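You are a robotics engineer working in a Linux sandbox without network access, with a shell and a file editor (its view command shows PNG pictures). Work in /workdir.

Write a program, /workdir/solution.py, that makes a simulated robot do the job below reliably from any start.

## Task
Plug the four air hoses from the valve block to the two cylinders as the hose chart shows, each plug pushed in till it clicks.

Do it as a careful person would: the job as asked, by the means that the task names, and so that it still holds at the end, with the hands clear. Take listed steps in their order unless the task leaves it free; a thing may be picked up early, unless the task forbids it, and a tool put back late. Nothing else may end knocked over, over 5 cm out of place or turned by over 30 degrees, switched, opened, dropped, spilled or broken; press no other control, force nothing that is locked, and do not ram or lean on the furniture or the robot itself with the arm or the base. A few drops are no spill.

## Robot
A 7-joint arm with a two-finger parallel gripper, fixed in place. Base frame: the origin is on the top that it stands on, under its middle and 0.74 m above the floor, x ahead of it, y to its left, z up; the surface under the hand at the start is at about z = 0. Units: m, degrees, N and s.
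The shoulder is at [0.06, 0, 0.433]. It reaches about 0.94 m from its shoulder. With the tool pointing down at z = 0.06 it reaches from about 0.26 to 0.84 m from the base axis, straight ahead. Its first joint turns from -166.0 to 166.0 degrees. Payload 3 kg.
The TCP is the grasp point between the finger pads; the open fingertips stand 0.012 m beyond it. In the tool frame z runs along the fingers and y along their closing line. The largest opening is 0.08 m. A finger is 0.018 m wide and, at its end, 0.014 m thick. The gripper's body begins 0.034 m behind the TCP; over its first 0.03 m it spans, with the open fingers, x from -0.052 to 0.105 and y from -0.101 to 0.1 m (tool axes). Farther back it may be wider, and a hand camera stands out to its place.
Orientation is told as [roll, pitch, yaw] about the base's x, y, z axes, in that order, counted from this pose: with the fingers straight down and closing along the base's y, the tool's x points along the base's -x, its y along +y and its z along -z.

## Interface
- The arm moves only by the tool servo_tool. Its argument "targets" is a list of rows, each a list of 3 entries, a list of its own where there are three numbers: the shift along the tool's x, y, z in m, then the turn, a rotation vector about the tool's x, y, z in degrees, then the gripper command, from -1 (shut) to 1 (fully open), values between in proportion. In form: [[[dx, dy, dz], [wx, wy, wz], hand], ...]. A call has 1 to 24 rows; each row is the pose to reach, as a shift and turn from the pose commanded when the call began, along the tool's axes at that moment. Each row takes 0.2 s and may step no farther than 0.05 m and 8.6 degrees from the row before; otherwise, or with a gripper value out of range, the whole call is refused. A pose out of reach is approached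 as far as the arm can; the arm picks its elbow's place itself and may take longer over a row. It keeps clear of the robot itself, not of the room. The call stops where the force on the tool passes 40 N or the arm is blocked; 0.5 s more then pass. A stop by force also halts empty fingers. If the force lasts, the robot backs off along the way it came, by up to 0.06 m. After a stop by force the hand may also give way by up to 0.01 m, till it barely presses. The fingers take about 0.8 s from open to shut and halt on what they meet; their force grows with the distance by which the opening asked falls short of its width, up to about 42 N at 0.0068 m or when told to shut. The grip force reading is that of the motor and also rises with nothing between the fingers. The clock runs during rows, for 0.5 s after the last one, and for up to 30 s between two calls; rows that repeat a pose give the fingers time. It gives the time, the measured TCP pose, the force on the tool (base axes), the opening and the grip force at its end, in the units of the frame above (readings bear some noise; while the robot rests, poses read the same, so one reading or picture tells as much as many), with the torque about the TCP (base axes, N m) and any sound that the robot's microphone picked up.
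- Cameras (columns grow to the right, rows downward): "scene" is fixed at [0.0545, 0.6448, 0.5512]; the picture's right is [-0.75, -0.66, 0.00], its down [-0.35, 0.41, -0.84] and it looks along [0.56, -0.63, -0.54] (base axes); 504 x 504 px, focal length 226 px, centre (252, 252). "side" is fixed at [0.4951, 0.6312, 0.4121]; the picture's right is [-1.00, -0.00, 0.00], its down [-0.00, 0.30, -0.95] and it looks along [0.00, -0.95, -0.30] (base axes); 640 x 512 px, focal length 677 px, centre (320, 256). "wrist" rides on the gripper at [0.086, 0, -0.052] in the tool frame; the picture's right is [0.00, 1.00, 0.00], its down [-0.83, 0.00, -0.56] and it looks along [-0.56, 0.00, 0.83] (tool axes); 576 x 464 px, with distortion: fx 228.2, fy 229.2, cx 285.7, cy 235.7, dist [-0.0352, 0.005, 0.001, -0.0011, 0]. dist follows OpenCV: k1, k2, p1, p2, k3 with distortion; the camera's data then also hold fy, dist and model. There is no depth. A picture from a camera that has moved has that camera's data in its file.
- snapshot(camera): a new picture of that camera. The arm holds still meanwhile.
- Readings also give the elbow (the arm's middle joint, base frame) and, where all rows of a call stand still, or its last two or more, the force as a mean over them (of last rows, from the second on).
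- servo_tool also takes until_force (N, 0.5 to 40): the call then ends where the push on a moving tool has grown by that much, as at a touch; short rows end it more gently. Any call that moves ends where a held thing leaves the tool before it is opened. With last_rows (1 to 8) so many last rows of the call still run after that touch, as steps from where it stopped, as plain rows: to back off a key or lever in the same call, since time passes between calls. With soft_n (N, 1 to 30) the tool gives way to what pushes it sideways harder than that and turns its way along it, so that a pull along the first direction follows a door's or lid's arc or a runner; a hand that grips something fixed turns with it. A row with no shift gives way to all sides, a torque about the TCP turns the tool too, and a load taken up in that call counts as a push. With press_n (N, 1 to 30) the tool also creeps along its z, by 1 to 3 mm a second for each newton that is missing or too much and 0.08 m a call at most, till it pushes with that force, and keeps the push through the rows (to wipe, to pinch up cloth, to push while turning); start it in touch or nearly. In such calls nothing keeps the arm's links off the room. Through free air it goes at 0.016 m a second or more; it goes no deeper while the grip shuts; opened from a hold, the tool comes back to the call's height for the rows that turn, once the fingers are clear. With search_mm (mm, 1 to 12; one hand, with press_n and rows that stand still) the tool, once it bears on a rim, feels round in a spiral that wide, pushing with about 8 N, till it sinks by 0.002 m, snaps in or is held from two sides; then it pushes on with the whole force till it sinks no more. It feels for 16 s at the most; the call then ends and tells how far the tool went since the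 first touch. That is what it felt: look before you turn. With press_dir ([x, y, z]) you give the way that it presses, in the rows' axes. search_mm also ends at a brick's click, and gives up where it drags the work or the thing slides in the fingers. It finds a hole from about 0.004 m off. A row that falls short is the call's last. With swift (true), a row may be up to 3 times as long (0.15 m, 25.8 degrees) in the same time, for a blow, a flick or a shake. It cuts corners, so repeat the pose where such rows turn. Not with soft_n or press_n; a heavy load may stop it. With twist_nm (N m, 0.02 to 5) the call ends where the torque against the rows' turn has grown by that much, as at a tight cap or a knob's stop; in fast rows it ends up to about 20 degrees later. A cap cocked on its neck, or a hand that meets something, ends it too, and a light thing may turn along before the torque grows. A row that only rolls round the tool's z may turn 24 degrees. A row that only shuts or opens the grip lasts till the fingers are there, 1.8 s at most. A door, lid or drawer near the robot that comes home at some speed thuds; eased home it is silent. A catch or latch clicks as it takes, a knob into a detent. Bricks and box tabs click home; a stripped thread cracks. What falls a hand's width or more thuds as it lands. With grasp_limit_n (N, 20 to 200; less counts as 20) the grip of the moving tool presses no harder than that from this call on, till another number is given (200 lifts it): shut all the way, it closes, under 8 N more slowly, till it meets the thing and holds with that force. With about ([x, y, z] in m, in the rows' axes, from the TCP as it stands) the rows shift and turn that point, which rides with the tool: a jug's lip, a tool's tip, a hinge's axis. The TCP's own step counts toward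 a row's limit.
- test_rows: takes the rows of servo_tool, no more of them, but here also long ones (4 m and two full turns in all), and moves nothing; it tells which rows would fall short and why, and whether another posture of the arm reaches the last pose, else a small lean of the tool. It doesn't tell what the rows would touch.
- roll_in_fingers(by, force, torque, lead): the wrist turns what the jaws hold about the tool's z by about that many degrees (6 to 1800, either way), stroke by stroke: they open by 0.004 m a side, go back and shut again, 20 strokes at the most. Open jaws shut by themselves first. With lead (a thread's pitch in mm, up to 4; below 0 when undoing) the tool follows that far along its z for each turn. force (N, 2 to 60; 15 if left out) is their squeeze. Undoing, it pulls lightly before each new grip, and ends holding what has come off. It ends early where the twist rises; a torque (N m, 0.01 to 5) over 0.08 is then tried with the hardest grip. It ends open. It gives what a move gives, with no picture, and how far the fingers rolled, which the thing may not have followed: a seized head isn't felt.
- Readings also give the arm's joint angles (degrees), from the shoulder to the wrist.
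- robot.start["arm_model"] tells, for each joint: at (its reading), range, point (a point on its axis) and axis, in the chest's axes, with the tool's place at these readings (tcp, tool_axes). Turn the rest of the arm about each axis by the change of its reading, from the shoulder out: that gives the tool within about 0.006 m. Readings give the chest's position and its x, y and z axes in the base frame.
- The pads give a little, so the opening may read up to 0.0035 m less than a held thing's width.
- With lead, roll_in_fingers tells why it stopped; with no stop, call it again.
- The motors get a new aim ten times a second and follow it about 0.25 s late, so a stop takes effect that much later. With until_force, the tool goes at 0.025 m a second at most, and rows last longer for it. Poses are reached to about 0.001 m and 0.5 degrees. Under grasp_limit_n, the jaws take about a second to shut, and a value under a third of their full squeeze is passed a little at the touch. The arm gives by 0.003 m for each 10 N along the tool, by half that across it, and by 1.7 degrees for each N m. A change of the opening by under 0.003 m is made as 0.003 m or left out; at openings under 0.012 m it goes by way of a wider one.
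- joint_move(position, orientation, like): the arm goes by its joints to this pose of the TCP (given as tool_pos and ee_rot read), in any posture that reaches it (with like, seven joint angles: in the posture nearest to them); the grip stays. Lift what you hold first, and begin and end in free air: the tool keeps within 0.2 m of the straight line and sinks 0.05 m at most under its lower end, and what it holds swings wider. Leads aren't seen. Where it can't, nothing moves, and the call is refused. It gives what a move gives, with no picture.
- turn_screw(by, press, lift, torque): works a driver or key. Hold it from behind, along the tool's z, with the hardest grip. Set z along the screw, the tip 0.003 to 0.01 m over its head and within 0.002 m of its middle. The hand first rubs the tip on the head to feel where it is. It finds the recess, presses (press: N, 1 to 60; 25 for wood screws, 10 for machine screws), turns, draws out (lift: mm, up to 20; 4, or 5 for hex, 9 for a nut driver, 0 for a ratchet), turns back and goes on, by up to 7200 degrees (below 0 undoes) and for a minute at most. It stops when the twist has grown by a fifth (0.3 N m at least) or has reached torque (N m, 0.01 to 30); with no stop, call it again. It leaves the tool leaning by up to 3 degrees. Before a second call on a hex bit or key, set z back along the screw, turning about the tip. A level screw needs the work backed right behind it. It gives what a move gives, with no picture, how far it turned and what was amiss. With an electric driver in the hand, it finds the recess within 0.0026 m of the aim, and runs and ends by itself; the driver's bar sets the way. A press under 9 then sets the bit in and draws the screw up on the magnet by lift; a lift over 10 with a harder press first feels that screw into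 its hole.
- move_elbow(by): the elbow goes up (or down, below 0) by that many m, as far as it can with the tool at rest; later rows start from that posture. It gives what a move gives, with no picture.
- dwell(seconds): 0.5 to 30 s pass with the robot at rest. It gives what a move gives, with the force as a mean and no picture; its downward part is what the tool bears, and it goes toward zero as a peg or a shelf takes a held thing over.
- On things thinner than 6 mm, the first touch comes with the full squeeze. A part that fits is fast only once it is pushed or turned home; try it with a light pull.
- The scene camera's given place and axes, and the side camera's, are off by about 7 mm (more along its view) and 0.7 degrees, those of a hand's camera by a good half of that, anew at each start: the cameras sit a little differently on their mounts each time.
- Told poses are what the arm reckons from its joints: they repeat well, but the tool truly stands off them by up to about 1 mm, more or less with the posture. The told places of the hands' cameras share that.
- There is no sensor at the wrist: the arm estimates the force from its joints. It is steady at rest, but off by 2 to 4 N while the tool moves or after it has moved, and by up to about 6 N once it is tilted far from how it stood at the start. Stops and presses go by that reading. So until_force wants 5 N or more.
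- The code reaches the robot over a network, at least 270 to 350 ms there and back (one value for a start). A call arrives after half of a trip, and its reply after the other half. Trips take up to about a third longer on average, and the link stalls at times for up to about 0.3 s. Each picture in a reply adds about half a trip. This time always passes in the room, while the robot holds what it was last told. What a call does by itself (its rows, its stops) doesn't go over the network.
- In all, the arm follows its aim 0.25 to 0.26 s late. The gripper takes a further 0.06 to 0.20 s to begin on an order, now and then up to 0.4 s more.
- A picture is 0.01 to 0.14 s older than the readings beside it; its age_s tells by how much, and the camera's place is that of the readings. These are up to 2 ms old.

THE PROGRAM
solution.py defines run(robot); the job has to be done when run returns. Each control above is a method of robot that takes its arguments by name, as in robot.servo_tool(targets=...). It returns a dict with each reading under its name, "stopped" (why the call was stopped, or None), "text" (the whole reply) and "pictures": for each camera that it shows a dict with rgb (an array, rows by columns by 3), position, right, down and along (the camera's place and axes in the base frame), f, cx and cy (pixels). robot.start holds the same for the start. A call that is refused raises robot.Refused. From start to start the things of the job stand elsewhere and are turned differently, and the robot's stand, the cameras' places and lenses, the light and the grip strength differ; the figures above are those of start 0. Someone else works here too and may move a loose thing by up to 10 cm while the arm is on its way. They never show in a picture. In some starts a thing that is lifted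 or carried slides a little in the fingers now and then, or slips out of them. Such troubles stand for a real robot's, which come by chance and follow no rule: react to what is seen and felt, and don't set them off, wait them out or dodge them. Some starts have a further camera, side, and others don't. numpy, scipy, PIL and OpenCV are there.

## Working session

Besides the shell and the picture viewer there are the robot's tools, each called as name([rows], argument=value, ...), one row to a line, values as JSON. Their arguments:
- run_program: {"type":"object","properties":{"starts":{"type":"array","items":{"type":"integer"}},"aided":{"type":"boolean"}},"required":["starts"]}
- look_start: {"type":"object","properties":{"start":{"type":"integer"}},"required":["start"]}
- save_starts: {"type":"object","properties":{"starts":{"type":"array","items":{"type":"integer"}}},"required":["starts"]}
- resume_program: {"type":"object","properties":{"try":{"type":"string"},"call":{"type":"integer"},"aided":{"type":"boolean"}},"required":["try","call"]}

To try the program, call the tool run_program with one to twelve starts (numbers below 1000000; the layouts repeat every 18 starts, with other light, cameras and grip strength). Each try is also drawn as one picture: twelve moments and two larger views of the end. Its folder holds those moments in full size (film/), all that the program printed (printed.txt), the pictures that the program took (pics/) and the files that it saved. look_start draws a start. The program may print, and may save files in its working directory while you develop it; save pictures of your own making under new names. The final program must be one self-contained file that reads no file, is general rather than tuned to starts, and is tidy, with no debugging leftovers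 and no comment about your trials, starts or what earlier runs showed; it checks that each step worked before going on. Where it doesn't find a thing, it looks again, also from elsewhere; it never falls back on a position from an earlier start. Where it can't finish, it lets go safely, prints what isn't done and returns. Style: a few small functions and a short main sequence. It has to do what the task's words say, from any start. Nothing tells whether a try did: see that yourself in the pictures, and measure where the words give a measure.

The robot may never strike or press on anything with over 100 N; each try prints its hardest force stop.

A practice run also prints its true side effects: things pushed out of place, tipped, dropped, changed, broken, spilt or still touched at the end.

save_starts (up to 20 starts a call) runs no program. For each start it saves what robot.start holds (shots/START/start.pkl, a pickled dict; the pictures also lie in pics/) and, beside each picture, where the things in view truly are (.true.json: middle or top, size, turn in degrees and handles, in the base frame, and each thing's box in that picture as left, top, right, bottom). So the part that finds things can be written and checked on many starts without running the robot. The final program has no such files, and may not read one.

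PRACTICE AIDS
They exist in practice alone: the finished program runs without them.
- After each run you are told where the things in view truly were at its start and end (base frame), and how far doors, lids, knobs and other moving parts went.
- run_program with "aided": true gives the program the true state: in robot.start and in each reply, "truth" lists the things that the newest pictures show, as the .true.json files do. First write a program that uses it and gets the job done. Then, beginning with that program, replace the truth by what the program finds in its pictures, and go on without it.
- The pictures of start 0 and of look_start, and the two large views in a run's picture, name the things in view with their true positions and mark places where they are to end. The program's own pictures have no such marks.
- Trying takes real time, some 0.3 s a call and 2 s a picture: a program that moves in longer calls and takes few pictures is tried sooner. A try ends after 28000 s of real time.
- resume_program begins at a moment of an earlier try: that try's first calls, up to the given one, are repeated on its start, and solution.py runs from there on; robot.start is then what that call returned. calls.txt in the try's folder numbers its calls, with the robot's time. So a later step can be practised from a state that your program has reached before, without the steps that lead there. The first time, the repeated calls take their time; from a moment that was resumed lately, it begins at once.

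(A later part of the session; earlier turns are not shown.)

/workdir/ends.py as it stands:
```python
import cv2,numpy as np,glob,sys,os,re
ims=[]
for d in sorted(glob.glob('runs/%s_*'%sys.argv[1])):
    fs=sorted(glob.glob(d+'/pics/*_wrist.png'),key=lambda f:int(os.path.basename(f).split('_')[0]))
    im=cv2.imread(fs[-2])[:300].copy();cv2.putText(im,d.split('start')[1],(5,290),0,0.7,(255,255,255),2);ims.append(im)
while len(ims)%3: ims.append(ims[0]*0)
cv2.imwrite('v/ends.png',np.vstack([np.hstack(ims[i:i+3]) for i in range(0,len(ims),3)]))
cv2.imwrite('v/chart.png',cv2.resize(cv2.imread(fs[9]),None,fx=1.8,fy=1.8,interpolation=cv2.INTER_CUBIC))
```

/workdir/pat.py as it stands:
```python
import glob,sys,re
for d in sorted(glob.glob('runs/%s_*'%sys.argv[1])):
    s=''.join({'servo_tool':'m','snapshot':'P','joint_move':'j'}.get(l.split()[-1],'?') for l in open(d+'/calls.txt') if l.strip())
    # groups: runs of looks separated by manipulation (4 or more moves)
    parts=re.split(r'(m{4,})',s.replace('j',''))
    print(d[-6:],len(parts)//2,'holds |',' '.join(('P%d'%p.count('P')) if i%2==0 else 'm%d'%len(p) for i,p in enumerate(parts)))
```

run_program(starts=[837558,133166,257028,205550,510581,625332,362866,521159,713437,192289,749050,366135])

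```text
start 837558: the program ran to its end; ended at 746 s after 357 calls; force stops 0; side effects: none; picture: runs/025_start837558/film.png
truly, at the start (base frame, m): blue air hose middle [0.507, -0.298, 0.003]; blue hose plug middle [0.688, -0.429, 0.008], turned -37.0 degrees; blue hose plug middle [0.347, -0.143, 0.008], turned -61.0 degrees; red air hose middle [0.539, -0.138, 0.003]; red hose plug middle [0.685, -0.307, 0.008], turned -53.0 degrees; red hose plug middle [0.392, 0.032, 0.008], turned -58.0 degrees; green air hose middle [0.423, -0.157, 0.003]; green hose plug middle [0.582, -0.314, 0.008], turned -64.0 degrees; green hose plug middle [0.256, -0.009, 0.008], turned -36.0 degrees; yellow air hose middle [0.44, -0.278, 0.003]; yellow hose plug middle [0.618, -0.415, 0.008], turned -51.0 degrees; yellow hose plug middle [0.262, -0.142, 0.008], turned -45.0 degrees
truly, at the end (base frame, m): blue air hose middle [0.509, -0.268, 0.02]; blue hose plug middle [0.49, -0.404, 0.04], turned 167.0 degrees; blue hose plug middle [0.381, -0.295, 0.04], turned 136.0 degrees; red air hose middle [0.571, -0.323, 0.021]; red hose plug middle [0.544, -0.457, 0.04], turned 24.0 degrees; red hose plug middle [0.443, -0.357, 0.04], turned -44.0 degrees; green air hose middle [0.376, -0.128, 0.02]; green hose plug middle [0.35, -0.264, 0.04], turned -46.0 degrees; green hose plug middle [0.25, -0.163, 0.04], turned 80.0 degrees; yellow air hose middle [0.434, -0.187, 0.019]; yellow hose plug middle [0.412, -0.326, 0.04], turned 137.0 degrees; yellow hose plug middle [0.303, -0.217, 0.04], turned 106.0 degrees
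All four hoses are plugged in.

start 133166: the program ran to its end; ended at 930 s after 408 calls; force stops 1, the hardest at 44 N; side effects: none; picture: runs/025_start133166/film.png
truly, at the start (base frame, m): blue air hose middle [0.642, -0.259, 0.003]; blue hose plug middle [0.788, -0.429, 0.008], turned -42.0 degrees; blue hose plug middle [0.496, -0.089, 0.008], turned -56.0 degrees; red air hose middle [0.568, -0.19, 0.004]; red hose plug middle [0.726, -0.349, 0.008], turned 137.0 degrees; red hose plug middle [0.416, -0.026, 0.008], turned -50.0 degrees; green air hose middle [0.416, -0.289, 0.003]; green hose plug middle [0.568, -0.454, 0.008], turned -51.0 degrees; green hose plug middle [0.264, -0.125, 0.008], turned -50.0 degrees; yellow air hose middle [0.544, -0.345, 0.003]; yellow hose plug middle [0.714, -0.491, 0.008], turned -54.0 degrees; yellow hose plug middle [0.375, -0.199, 0.008], turned -48.0 degrees; hose chart middle [0.178, -0.454, 0.133], turned 149.0 degrees
truly, at the end (base frame, m): blue air hose middle [0.553, -0.304, 0.022]; blue hose plug middle [0.525, -0.439, 0.04], turned -152.0 degrees; blue hose plug middle [0.416, -0.33, 0.04], turned 110.0 degrees; red air hose middle [0.608, -0.359, 0.02]; red hose plug middle [0.579, -0.493, 0.04], turned 146.0 degrees; red hose plug middle [0.479, -0.392, 0.04], turned 55.0 degrees; green air hose middle [0.414, -0.165, 0.02]; green hose plug middle [0.385, -0.299, 0.04], turned -135.0 degrees; green hose plug middle [0.285, -0.199, 0.04], turned 109.0 degrees; yellow air hose middle [0.483, -0.237, 0.02]; yellow hose plug middle [0.448, -0.361, 0.04], turned 137.0 degrees; yellow hose plug middle [0.339, -0.252, 0.04], turned 136.0 degrees
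All four hoses are plugged in.

start 257028: the program ran to its end; ended at 666 s after 312 calls; force stops 0; side effects: none; picture: runs/025_start257028/film.png
truly, at the start (base frame, m): blue air hose middle [0.545, -0.236, 0.005]; blue hose plug middle [0.723, -0.371, 0.008], turned -74.0 degrees; blue hose plug middle [0.348, -0.131, 0.008], turned 1.0 degrees; red air hose middle [0.473, -0.167, 0.003]; red hose plug middle [0.622, -0.333, 0.008], turned -48.0 degrees; red hose plug middle [0.32, -0.004, 0.008], turned -46.0 degrees; green air hose middle [0.484, -0.341, 0.003]; green hose plug middle [0.667, -0.47, 0.008], turned -38.0 degrees; green hose plug middle [0.3, -0.213, 0.008], turned -37.0 degrees; yellow air hose middle [0.353, -0.332, 0.003]; yellow hose plug middle [0.513, -0.488, 0.008], turned -58.0 degrees; yellow hose plug middle [0.192, -0.176, 0.008], turned -52.0 degrees; hose chart middle [0.118, -0.443, 0.133], turned 140.0 degrees
truly, at the end (base frame, m): blue air hose middle [0.479, -0.302, 0.019]; blue hose plug middle [0.455, -0.439, 0.04], turned 168.0 degrees; blue hose plug middle [0.346, -0.33, 0.04], turned 106.0 degrees; red air hose middle [0.537, -0.358, 0.022]; red hose plug middle [0.508, -0.493, 0.04], turned 138.0 degrees; red hose plug middle [0.408, -0.392, 0.04], turned 134.0 degrees; green air hose middle [0.355, -0.182, 0.025]; green hose plug middle [0.315, -0.299, 0.04], turned -46.0 degrees; green hose plug middle [0.214, -0.199, 0.04], turned 135.0 degrees; yellow air hose middle [0.397, -0.219, 0.025]; yellow hose plug middle [0.377, -0.361, 0.04], turned 135.0 degrees; yellow hose plug middle [0.268, -0.252, 0.04], turned 135.0 degrees
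All four hoses are plugged in.

start 205550: the program ran to its end; ended at 570 s after 273 calls; force stops 0; side effects: none; picture: runs/025_start205550/film.png
truly, at the start (base frame, m): blue air hose middle [0.581, -0.177, 0.003]; blue hose plug middle [0.737, -0.338, 0.008], turned -53.0 degrees; blue hose plug middle [0.426, -0.016, 0.008], turned -50.0 degrees; red air hose middle [0.582, -0.29, 0.003]; red hose plug middle [0.762, -0.424, 0.008], turned -40.0 degrees; red hose plug middle [0.403, -0.156, 0.008], turned -45.0 degrees; green air hose middle [0.449, -0.273, 0.008]; green hose plug middle [0.591, -0.438, 0.008], turned 44.0 degrees; green hose plug middle [0.301, -0.216, 0.063], turned -26.0 degrees; yellow air hose middle [0.427, -0.287, 0.003]; yellow hose plug middle [0.578, -0.453, 0.008], turned -59.0 degrees; yellow hose plug middle [0.276, -0.122, 0.008], turned -55.0 degrees
truly, at the end (base frame, m): blue air hose middle [0.549, -0.301, 0.02]; blue hose plug middle [0.526, -0.439, 0.04], turned -54.0 degrees; blue hose plug middle [0.417, -0.33, 0.04], turned 33.0 degrees; red air hose middle [0.61, -0.361, 0.021]; red hose plug middle [0.579, -0.493, 0.04], turned -130.0 degrees; red hose plug middle [0.479, -0.392, 0.04], turned -50.0 degrees; green air hose middle [0.417, -0.17, 0.022]; green hose plug middle [0.385, -0.299, 0.04], turned -45.0 degrees; green hose plug middle [0.285, -0.198, 0.04], turned -44.0 degrees; yellow air hose middle [0.469, -0.221, 0.021]; yellow hose plug middle [0.448, -0.361, 0.04], turned 135.0 degrees; yellow hose plug middle [0.339, -0.252, 0.04], turned 24.0 degrees
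All four hoses are plugged in.

start 510581: the program ran to its end; ended at 801 s after 373 calls; force stops 0; side effects: none; picture: runs/025_start510581/film.png
truly, at the start (base frame, m): blue air hose middle [0.592, -0.111, 0.003]; blue hose plug middle [0.763, -0.255, 0.008], turned -47.0 degrees; blue hose plug middle [0.421, 0.034, 0.008], turned -45.0 degrees; red air hose middle [0.658, -0.205, 0.003]; red hose plug middle [0.825, -0.355, 0.008], turned -45.0 degrees; red hose plug middle [0.491, -0.056, 0.008], turned -50.0 degrees; green air hose middle [0.577, -0.294, 0.003]; green hose plug middle [0.76, -0.423, 0.008], turned -39.0 degrees; green hose plug middle [0.394, -0.165, 0.008], turned -37.0 degrees; yellow air hose middle [0.491, -0.318, 0.003]; yellow hose plug middle [0.654, -0.472, 0.008], turned -57.0 degrees; yellow hose plug middle [0.328, -0.165, 0.008], turned -51.0 degrees; hose chart middle [0.209, -0.469, 0.133], turned 143.0 degrees
truly, at the end (base frame, m): blue air hose middle [0.62, -0.301, 0.022]; blue hose plug middle [0.596, -0.439, 0.04], turned -19.0 degrees; blue hose plug middle [0.487, -0.33, 0.04], turned 85.0 degrees; red air hose middle [0.68, -0.361, 0.02]; red hose plug middle [0.65, -0.493, 0.04], turned 137.0 degrees; red hose plug middle [0.549, -0.392, 0.04], turned -44.0 degrees; green air hose middle [0.48, -0.162, 0.021]; green hose plug middle [0.456, -0.299, 0.04], turned 5.0 degrees; green hose plug middle [0.356, -0.199, 0.04], turned 14.0 degrees; yellow air hose middle [0.541, -0.223, 0.019]; yellow hose plug middle [0.518, -0.361, 0.04], turned -79.0 degrees; yellow hose plug middle [0.409, -0.252, 0.04], turned 99.0 degrees
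All four hoses are plugged in.

start 625332: the program ran to its end; ended at 708 s after 337 calls; force stops 0; side effects: none; picture: runs/025_start625332/film.png
truly, at the start (base frame, m): blue air hose middle [0.398, -0.163, 0.003]; blue hose plug middle [0.56, -0.318, 0.008], turned -55.0 degrees; blue hose plug middle [0.253, 0.006, 0.008], turned -72.0 degrees; red air hose middle [0.48, -0.32, 0.004]; red hose plug middle [0.644, -0.473, 0.008], turned -52.0 degrees; red hose plug middle [0.332, -0.153, 0.008], turned 124.0 degrees; green air hose middle [0.533, -0.193, 0.003]; green hose plug middle [0.706, -0.333, 0.008], turned -39.0 degrees; green hose plug middle [0.397, -0.019, 0.008], turned -79.0 degrees; yellow air hose middle [0.442, -0.261, 0.003]; yellow hose plug middle [0.608, -0.411, 0.008], turned -82.0 degrees; yellow hose plug middle [0.269, -0.118, 0.008], turned -58.0 degrees; hose chart middle [0.301, -0.566, 0.133], turned 126.0 degrees
truly, at the end (base frame, m): blue air hose middle [0.51, -0.263, 0.02]; blue hose plug middle [0.49, -0.404, 0.04], turned -54.0 degrees; blue hose plug middle [0.381, -0.295, 0.04], turned -41.0 degrees; red air hose middle [0.573, -0.325, 0.02]; red hose plug middle [0.544, -0.457, 0.04], turned -46.0 degrees; red hose plug middle [0.443, -0.357, 0.04], turned 100.0 degrees; green air hose middle [0.379, -0.131, 0.021]; green hose plug middle [0.35, -0.264, 0.04], turned -47.0 degrees; green hose plug middle [0.25, -0.163, 0.04], turned -43.0 degrees; yellow air hose middle [0.432, -0.185, 0.02]; yellow hose plug middle [0.412, -0.326, 0.04], turned 136.0 degrees; yellow hose plug middle [0.303, -0.217, 0.04], turned -22.0 degrees
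All four hoses are plugged in.

start 362866: the program ran to its end; ended at 687 s after 321 calls; force stops 0; side effects: none; picture: runs/025_start362866/film.png
truly, at the start (base frame, m): blue air hose middle [0.589, -0.276, 0.003]; blue hose plug middle [0.729, -0.452, 0.008], turned -51.0 degrees; blue hose plug middle [0.451, -0.1, 0.008], turned -45.0 degrees; red air hose middle [0.546, -0.228, 0.008]; red hose plug middle [0.705, -0.375, 0.008], turned -125.0 degrees; red hose plug middle [0.468, -0.03, 0.005], turned 8.0 degrees; green air hose middle [0.399, -0.162, 0.003]; green hose plug middle [0.532, -0.343, 0.008], turned -62.0 degrees; green hose plug middle [0.273, 0.023, 0.008], turned -67.0 degrees; yellow air hose middle [0.492, -0.36, 0.003]; yellow hose plug middle [0.668, -0.5, 0.008], turned -52.0 degrees; yellow hose plug middle [0.317, -0.221, 0.008], turned -46.0 degrees
truly, at the end (base frame, m): blue air hose middle [0.48, -0.301, 0.022]; blue hose plug middle [0.455, -0.439, 0.04], turned -50.0 degrees; blue hose plug middle [0.346, -0.33, 0.04], turned -45.0 degrees; red air hose middle [0.537, -0.359, 0.022]; red hose plug middle [0.509, -0.493, 0.04], turned 135.0 degrees; red hose plug middle [0.408, -0.392, 0.04], turned 135.0 degrees; green air hose middle [0.342, -0.164, 0.021]; green hose plug middle [0.315, -0.299, 0.04], turned -151.0 degrees; green hose plug middle [0.214, -0.199, 0.04], turned -43.0 degrees; yellow air hose middle [0.397, -0.222, 0.019]; yellow hose plug middle [0.377, -0.361, 0.04], turned 176.0 degrees; yellow hose plug middle [0.268, -0.252, 0.04], turned -64.0 degrees
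All four hoses are plugged in.

start 521159: the program ran to its end; ended at 1171 s after 560 calls; force stops 0; side effects: none; picture: runs/025_start521159/film.png
truly, at the start (base frame, m): blue air hose middle [0.411, -0.146, 0.003]; blue hose plug middle [0.609, -0.25, 0.008], turned -43.0 degrees; blue hose plug middle [0.215, -0.037, 0.008], turned -63.0 degrees; red air hose middle [0.337, -0.243, 0.003]; red hose plug middle [0.496, -0.4, 0.008], turned -49.0 degrees; red hose plug middle [0.178, -0.086, 0.008], turned -53.0 degrees; green air hose middle [0.462, -0.437, 0.003]; green hose plug middle [0.62, -0.596, 0.008], turned -49.0 degrees; green hose plug middle [0.304, -0.278, 0.008], turned -47.0 degrees; yellow air hose middle [0.433, -0.232, 0.005]; yellow hose plug middle [0.566, -0.412, 0.008], turned -74.0 degrees; yellow hose plug middle [0.321, -0.039, 0.008], turned 111.0 degrees
truly, at the end (base frame, m): blue air hose middle [0.482, -0.304, 0.021]; blue hose plug middle [0.455, -0.439, 0.04], turned -115.0 degrees; blue hose plug middle [0.346, -0.33, 0.04], turned 104.0 degrees; red air hose middle [0.539, -0.361, 0.02]; red hose plug middle [0.508, -0.493, 0.04], turned -180.0 degrees; red hose plug middle [0.408, -0.392, 0.04], turned 136.0 degrees; green air hose middle [0.341, -0.164, 0.019]; green hose plug middle [0.315, -0.299, 0.04], turned -151.0 degrees; green hose plug middle [0.214, -0.199, 0.04], turned -43.0 degrees; yellow air hose middle [0.402, -0.225, 0.019]; yellow hose plug middle [0.377, -0.361, 0.04], turned -47.0 degrees; yellow hose plug middle [0.268, -0.252, 0.04], turned 81.0 degrees
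All four hoses are plugged in.

start 713437: the program ran to its end; ended at 903 s after 435 calls; force stops 0; side effects: none; picture: runs/025_start713437/film.png
truly, at the start (base frame, m): blue air hose middle [0.435, -0.114, 0.003]; blue hose plug middle [0.62, -0.24, 0.008], turned -42.0 degrees; blue hose plug middle [0.25, 0.012, 0.008], turned -39.0 degrees; red air hose middle [0.368, -0.173, 0.005]; red hose plug middle [0.494, -0.358, 0.008], turned 134.0 degrees; red hose plug middle [0.213, -0.014, 0.008], turned -33.0 degrees; green air hose middle [0.515, -0.299, 0.003]; green hose plug middle [0.648, -0.479, 0.008], turned -58.0 degrees; green hose plug middle [0.381, -0.119, 0.008], turned -56.0 degrees; yellow air hose middle [0.396, -0.241, 0.004]; yellow hose plug middle [0.583, -0.363, 0.008], turned 135.0 degrees; yellow hose plug middle [0.213, -0.116, 0.008], turned -48.0 degrees; hose chart middle [0.222, -0.475, 0.133], turned 150.0 degrees
truly, at the end (base frame, m): blue air hose middle [0.511, -0.263, 0.023]; blue hose plug middle [0.49, -0.404, 0.04], turned -42.0 degrees; blue hose plug middle [0.381, -0.295, 0.04], turned 89.0 degrees; red air hose middle [0.54, -0.308, 0.027]; red hose plug middle [0.544, -0.457, 0.04], turned 135.0 degrees; red hose plug middle [0.443, -0.357, 0.04], turned -45.0 degrees; green air hose middle [0.377, -0.129, 0.02]; green hose plug middle [0.35, -0.264, 0.04], turned -101.0 degrees; green hose plug middle [0.25, -0.163, 0.04], turned 14.0 degrees; yellow air hose middle [0.446, -0.2, 0.021]; yellow hose plug middle [0.412, -0.326, 0.04], turned 177.0 degrees; yellow hose plug middle [0.303, -0.217, 0.04], turned 134.0 degrees
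All four hoses are plugged in.

start 192289: the program ran to its end; ended at 669 s after 314 calls; force stops 0; side effects: none; picture: runs/025_start192289/film.png
truly, at the start (base frame, m): blue air hose middle [0.42, 0.212, 0.003]; blue hose plug middle [0.644, 0.219, 0.008], turned -6.0 degrees; blue hose plug middle [0.197, 0.206, 0.008], turned -3.0 degrees; red air hose middle [0.467, 0.287, 0.003]; red hose plug middle [0.69, 0.263, 0.008], turned -10.0 degrees; red hose plug middle [0.244, 0.311, 0.008], turned -15.0 degrees; green air hose middle [0.631, 0.125, 0.003]; green hose plug middle [0.843, 0.062, 0.008], turned 1.0 degrees; green hose plug middle [0.419, 0.193, 0.008], turned -1.0 degrees; yellow air hose middle [0.576, 0.084, 0.005]; yellow hose plug middle [0.793, 0.118, 0.008], turned -160.0 degrees; yellow hose plug middle [0.353, 0.093, 0.008], turned -43.0 degrees
truly, at the end (base frame, m): blue air hose middle [0.555, 0.175, 0.02]; blue hose plug middle [0.632, 0.061, 0.04], turned -38.0 degrees; blue hose plug middle [0.478, 0.061, 0.04], turned 164.0 degrees; red air hose middle [0.632, 0.176, 0.021]; red hose plug middle [0.708, 0.061, 0.04], turned -2.0 degrees; red hose plug middle [0.566, 0.061, 0.04], turned 1.0 degrees; green air hose middle [0.369, 0.176, 0.02]; green hose plug middle [0.434, 0.061, 0.04], turned 0.0 degrees; green hose plug middle [0.292, 0.061, 0.04], turned 2.0 degrees; yellow air hose middle [0.444, 0.175, 0.021]; yellow hose plug middle [0.522, 0.061, 0.04], turned -68.0 degrees; yellow hose plug middle [0.368, 0.061, 0.04], turned 24.0 degrees
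All four hoses are plugged in.

start 749050: the program ran to its end; ended at 1392 s after 611 calls; force stops 0; side effects: none; picture: runs/025_start749050/film.png
truly, at the start (base frame, m): blue air hose middle [0.455, 0.239, 0.003]; blue hose plug middle [0.679, 0.247, 0.008], turned -5.0 degrees; blue hose plug middle [0.231, 0.23, 0.008], turned -2.0 degrees; red air hose middle [0.614, 0.079, 0.003]; red hose plug middle [0.838, 0.095, 0.008], turned -23.0 degrees; red hose plug middle [0.392, 0.056, 0.008], turned -17.0 degrees; green air hose middle [0.621, 0.018, 0.003]; green hose plug middle [0.845, 0.021, 0.008], turned -5.0 degrees; green hose plug middle [0.397, 0.014, 0.008], turned 2.0 degrees; yellow air hose middle [0.44, 0.092, 0.005]; yellow hose plug middle [0.652, 0.024, 0.01], turned -98.0 degrees; yellow hose plug middle [0.227, 0.156, 0.008], turned 69.0 degrees; hose chart middle [0.502, -0.254, 0.133], turned 161.0 degrees
truly, at the end (base frame, m): blue air hose middle [0.553, 0.127, 0.036]; blue hose plug middle [0.632, 0.011, 0.04], turned -125.0 degrees; blue hose plug middle [0.478, 0.011, 0.04], turned -12.0 degrees; red air hose middle [0.596, 0.094, 0.025]; red hose plug middle [0.708, 0.011, 0.04], turned -2.0 degrees; red hose plug middle [0.566, 0.011, 0.041], turned 179.0 degrees; green air hose middle [0.396, 0.109, 0.019]; green hose plug middle [0.435, 0.011, 0.04], turned 21.0 degrees; green hose plug middle [0.292, 0.011, 0.04], turned 67.0 degrees; yellow air hose middle [0.472, 0.101, 0.029]; yellow hose plug middle [0.522, 0.011, 0.04], turned -165.0 degrees; yellow hose plug middle [0.368, 0.011, 0.04], turned 158.0 degrees
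All four hoses are plugged in.

start 366135: the program ran to its end; ended at 767 s after 358 calls; force stops 0; side effects: none; picture: runs/025_start366135/film.png
truly, at the start (base frame, m): blue air hose middle [0.57, -0.134, 0.003]; blue hose plug middle [0.738, -0.281, 0.008], turned -48.0 degrees; blue hose plug middle [0.402, 0.014, 0.008], turned -46.0 degrees; red air hose middle [0.586, -0.322, 0.003]; red hose plug middle [0.693, -0.518, 0.008], turned -67.0 degrees; red hose plug middle [0.48, -0.124, 0.008], turned -76.0 degrees; green air hose middle [0.396, -0.207, 0.003]; green hose plug middle [0.524, -0.39, 0.008], turned -59.0 degrees; green hose plug middle [0.268, -0.023, 0.008], turned -54.0 degrees; yellow air hose middle [0.491, -0.277, 0.005]; yellow hose plug middle [0.669, -0.41, 0.008], turned 153.0 degrees; yellow hose plug middle [0.323, -0.129, 0.008], turned 139.0 degrees; hose chart middle [0.254, -0.532, 0.133], turned 131.0 degrees
truly, at the end (base frame, m): blue air hose middle [0.548, -0.3, 0.022]; blue hose plug middle [0.526, -0.439, 0.041], turned 68.0 degrees; blue hose plug middle [0.417, -0.33, 0.04], turned 132.0 degrees; red air hose middle [0.61, -0.361, 0.02]; red hose plug middle [0.579, -0.493, 0.04], turned -50.0 degrees; red hose plug middle [0.479, -0.392, 0.04], turned -48.0 degrees; green air hose middle [0.412, -0.164, 0.02]; green hose plug middle [0.386, -0.299, 0.04], turned 95.0 degrees; green hose plug middle [0.285, -0.199, 0.04], turned 129.0 degrees; yellow air hose middle [0.469, -0.222, 0.02]; yellow hose plug middle [0.448, -0.361, 0.04], turned 27.0 degrees; yellow hose plug middle [0.339, -0.252, 0.04], turned 68.0 degrees
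All four hoses are plugged in.
```

```bash
cd /workdir && python3 ends.py 025 && python3 pat.py 025 && cmp solution.py runs/025_start366135/solution.py && cmp solution.py runs/024_start806797/solution.py && echo "solution.py unchanged" && cp solution.py solution_final_backup.py
```

```text
133166 15 holds | P14 m12 P5 m11 P5 m12 P5 m17 P5 m12 P5 m11 P5 m17 P5 m11 P5 m17 P5 m17 P5 m17 P5 m36 P8 m17 P5 m17 P5 m17 P3
192289 12 holds | P14 m12 P5 m12 P5 m11 P5 m17 P5 m11 P5 m17 P5 m17 P5 m17 P5 m17 P5 m17 P5 m17 P5 m17 P3
205550 10 holds | P14 m11 P5 m11 P5 m17 P5 m17 P5 m17 P5 m17 P5 m17 P5 m17 P5 m17 P5 m17 P3
257028 12 holds | P14 m11 P5 m11 P5 m17 P5 m17 P5 m11 P5 m17 P5 m11 P5 m17 P5 m17 P5 m17 P5 m17 P5 m17 P3
362866 12 holds | P14 m11 P5 m11 P5 m17 P5 m17 P5 m17 P5 m17 P5 m17 P5 m17 P5 m11 P5 m13 P8 m17 P5 m17 P3
366135 14 holds | P14 m9 P8 m11 P5 m11 P5 m17 P5 m11 P5 m17 P5 m17 P5 m11 P5 m17 P5 m17 P5 m11 P5 m17 P5 m17 P5 m17 P3
510581 15 holds | P14 m11 P5 m11 P5 m11 P5 m17 P5 m11 P5 m17 P5 m17 P5 m17 P5 m17 P5 m11 P5 m11 P5 m17 P5 m17 P5 m11 P5 m17 P3
521159 24 holds | P14 m12 P5 m12 P5 m11 P5 m17 P5 m11 P5 m6 P8 m6 P8 m11 P5 m11 P5 m6 P8 m6 P8 m11 P5 m17 P5 m17 P5 m11 P5 m17 P5 m17 P5 m17 P5 m17 P5 m6 P8 m11 P5 m11 P5 m11 P5 m17 P3
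625332 13 holds | P14 m11 P5 m11 P5 m11 P5 m17 P5 m17 P5 m11 P5 m17 P5 m17 P5 m17 P5 m17 P5 m17 P5 m9 P8 m17 P3
713437 17 holds | P14 m12 P5 m11 P5 m12 P5 m12 P5 m17 P5 m11 P5 m17 P5 m17 P5 m17 P5 m11 P5 m11 P5 m17 P5 m20 P8 m6 P8 m17 P5 m17 P5 m17 P3
749050 22 holds | P14 m11 P5 m10 P8 m11 P5 m11 P5 m12 P5 m36 P8 m35 P8 m17 P5 m6 P8 m11 P5 m17 P5 m12 P5 m17 P5 m11 P5 m11 P5 m17 P5 m17 P5 m35 P8 m11 P5 m17 P5 m17 P5 m17 P3
837558 14 holds | P14 m12 P5 m11 P5 m17 P5 m11 P5 m6 P8 m6 P8 m11 P5 m17 P5 m17 P5 m17 P5 m17 P5 m17 P5 m17 P5 m17 P3
solution.py unchanged
```

View /workdir/v/ends.png

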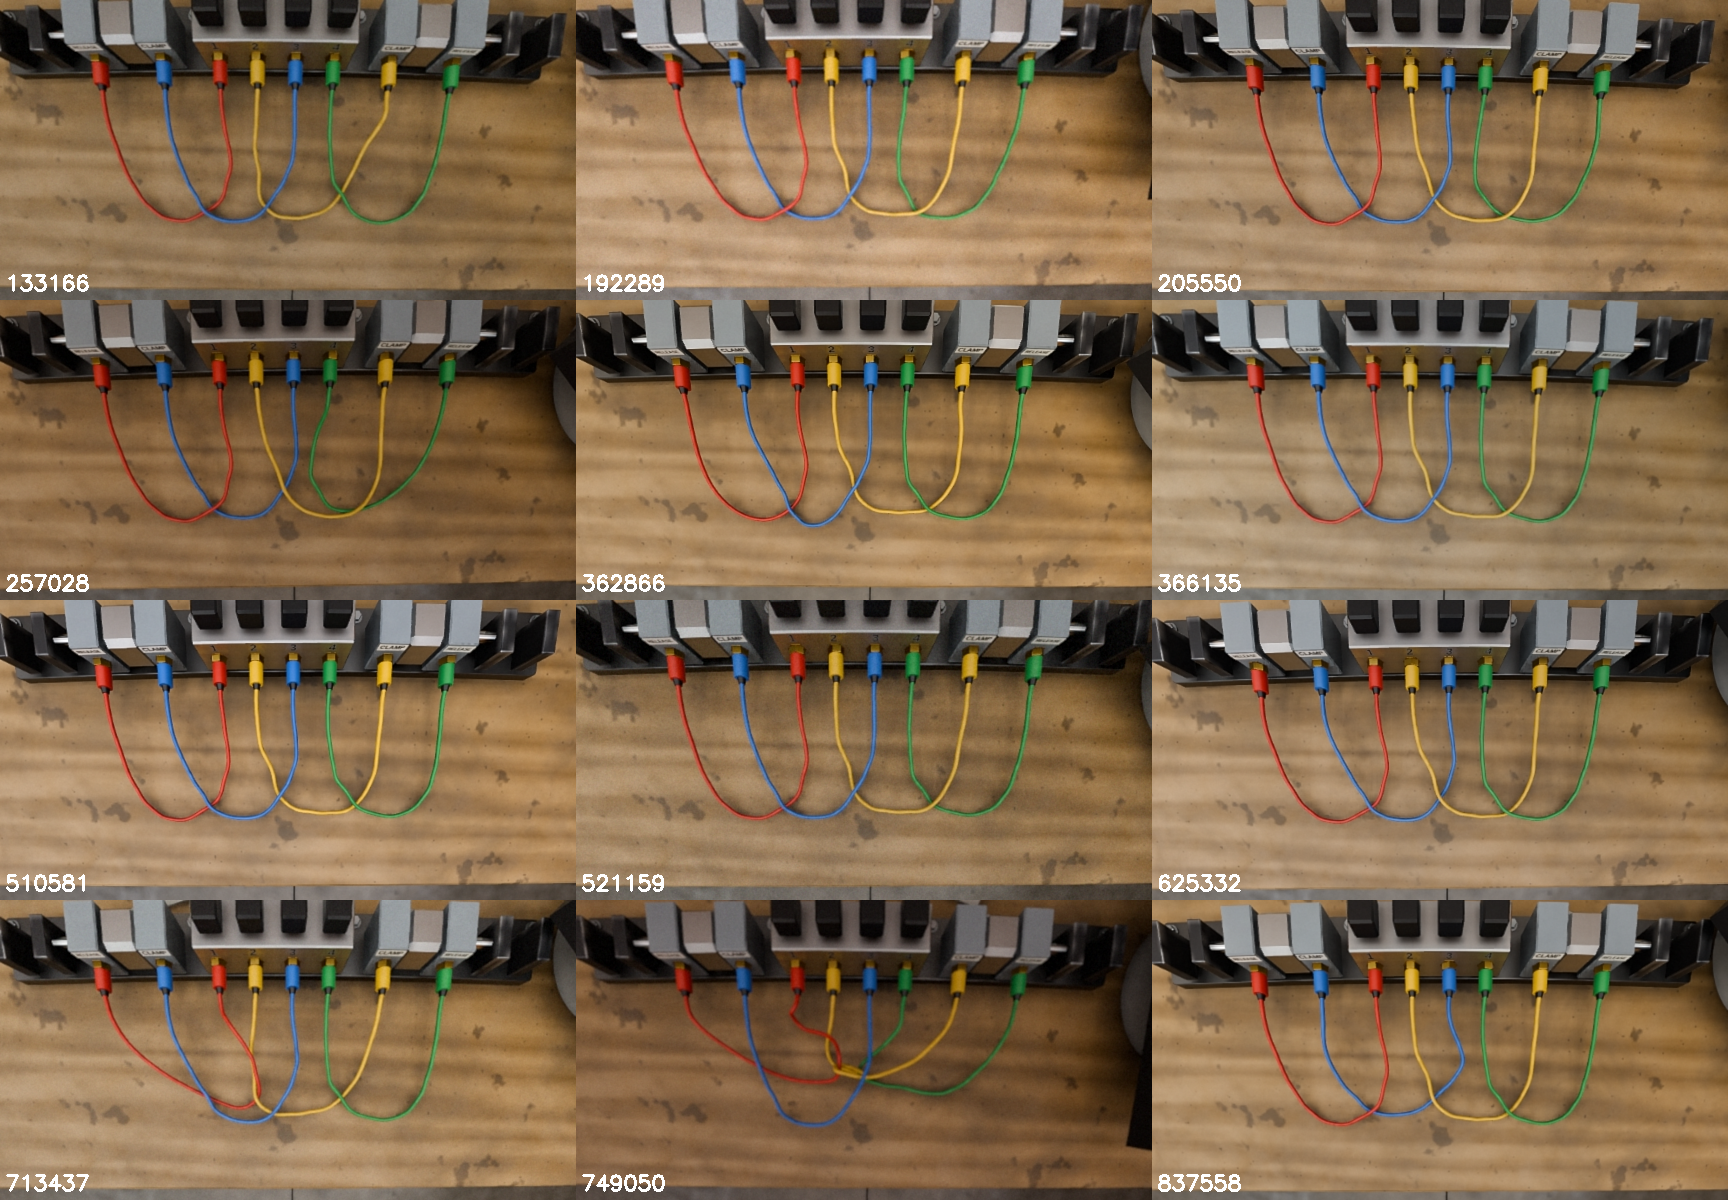

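```bash
cd /workdir && n=0; for d in runs/024_* runs/025_*; do cmp -s solution.py $d/solution.py && n=$((n+1)); done; echo "identical to the file in $n tries"; cat runs/02[45]_*/printed.txt | sort | uniq -c; ls runs | grep -E '^02[45]_' | sed 's/.*start//' | awk '{print $1%18}' | sort -nu | tr '\n' ' '; echo; grep -c -i -E "truth|open\(|pickle|imwrite|debug" solution.py; python3 -c "import ast;ast.parse(open('solution.py').read());print('parses')"; tail -11 solution.py
```

```text
identical to the file in 24 tries
     24 All four hoses are plugged in.
0 1 2 3 4 5 6 7 8 9 10 11 12 13 14 15 16 17 
0
parses


def run(robot):
    arm = Arm(robot)
    try:
        find_rail(arm)
        plug_hoses(arm, find_wiring(arm))
        print("All four hoses are plugged in.")
    except (Trouble, robot.Refused) as trouble:
        print(f"Not all hoses are plugged in: {trouble}.")
        let_go(arm, max(arm.opening, FORWARD.opening))
```

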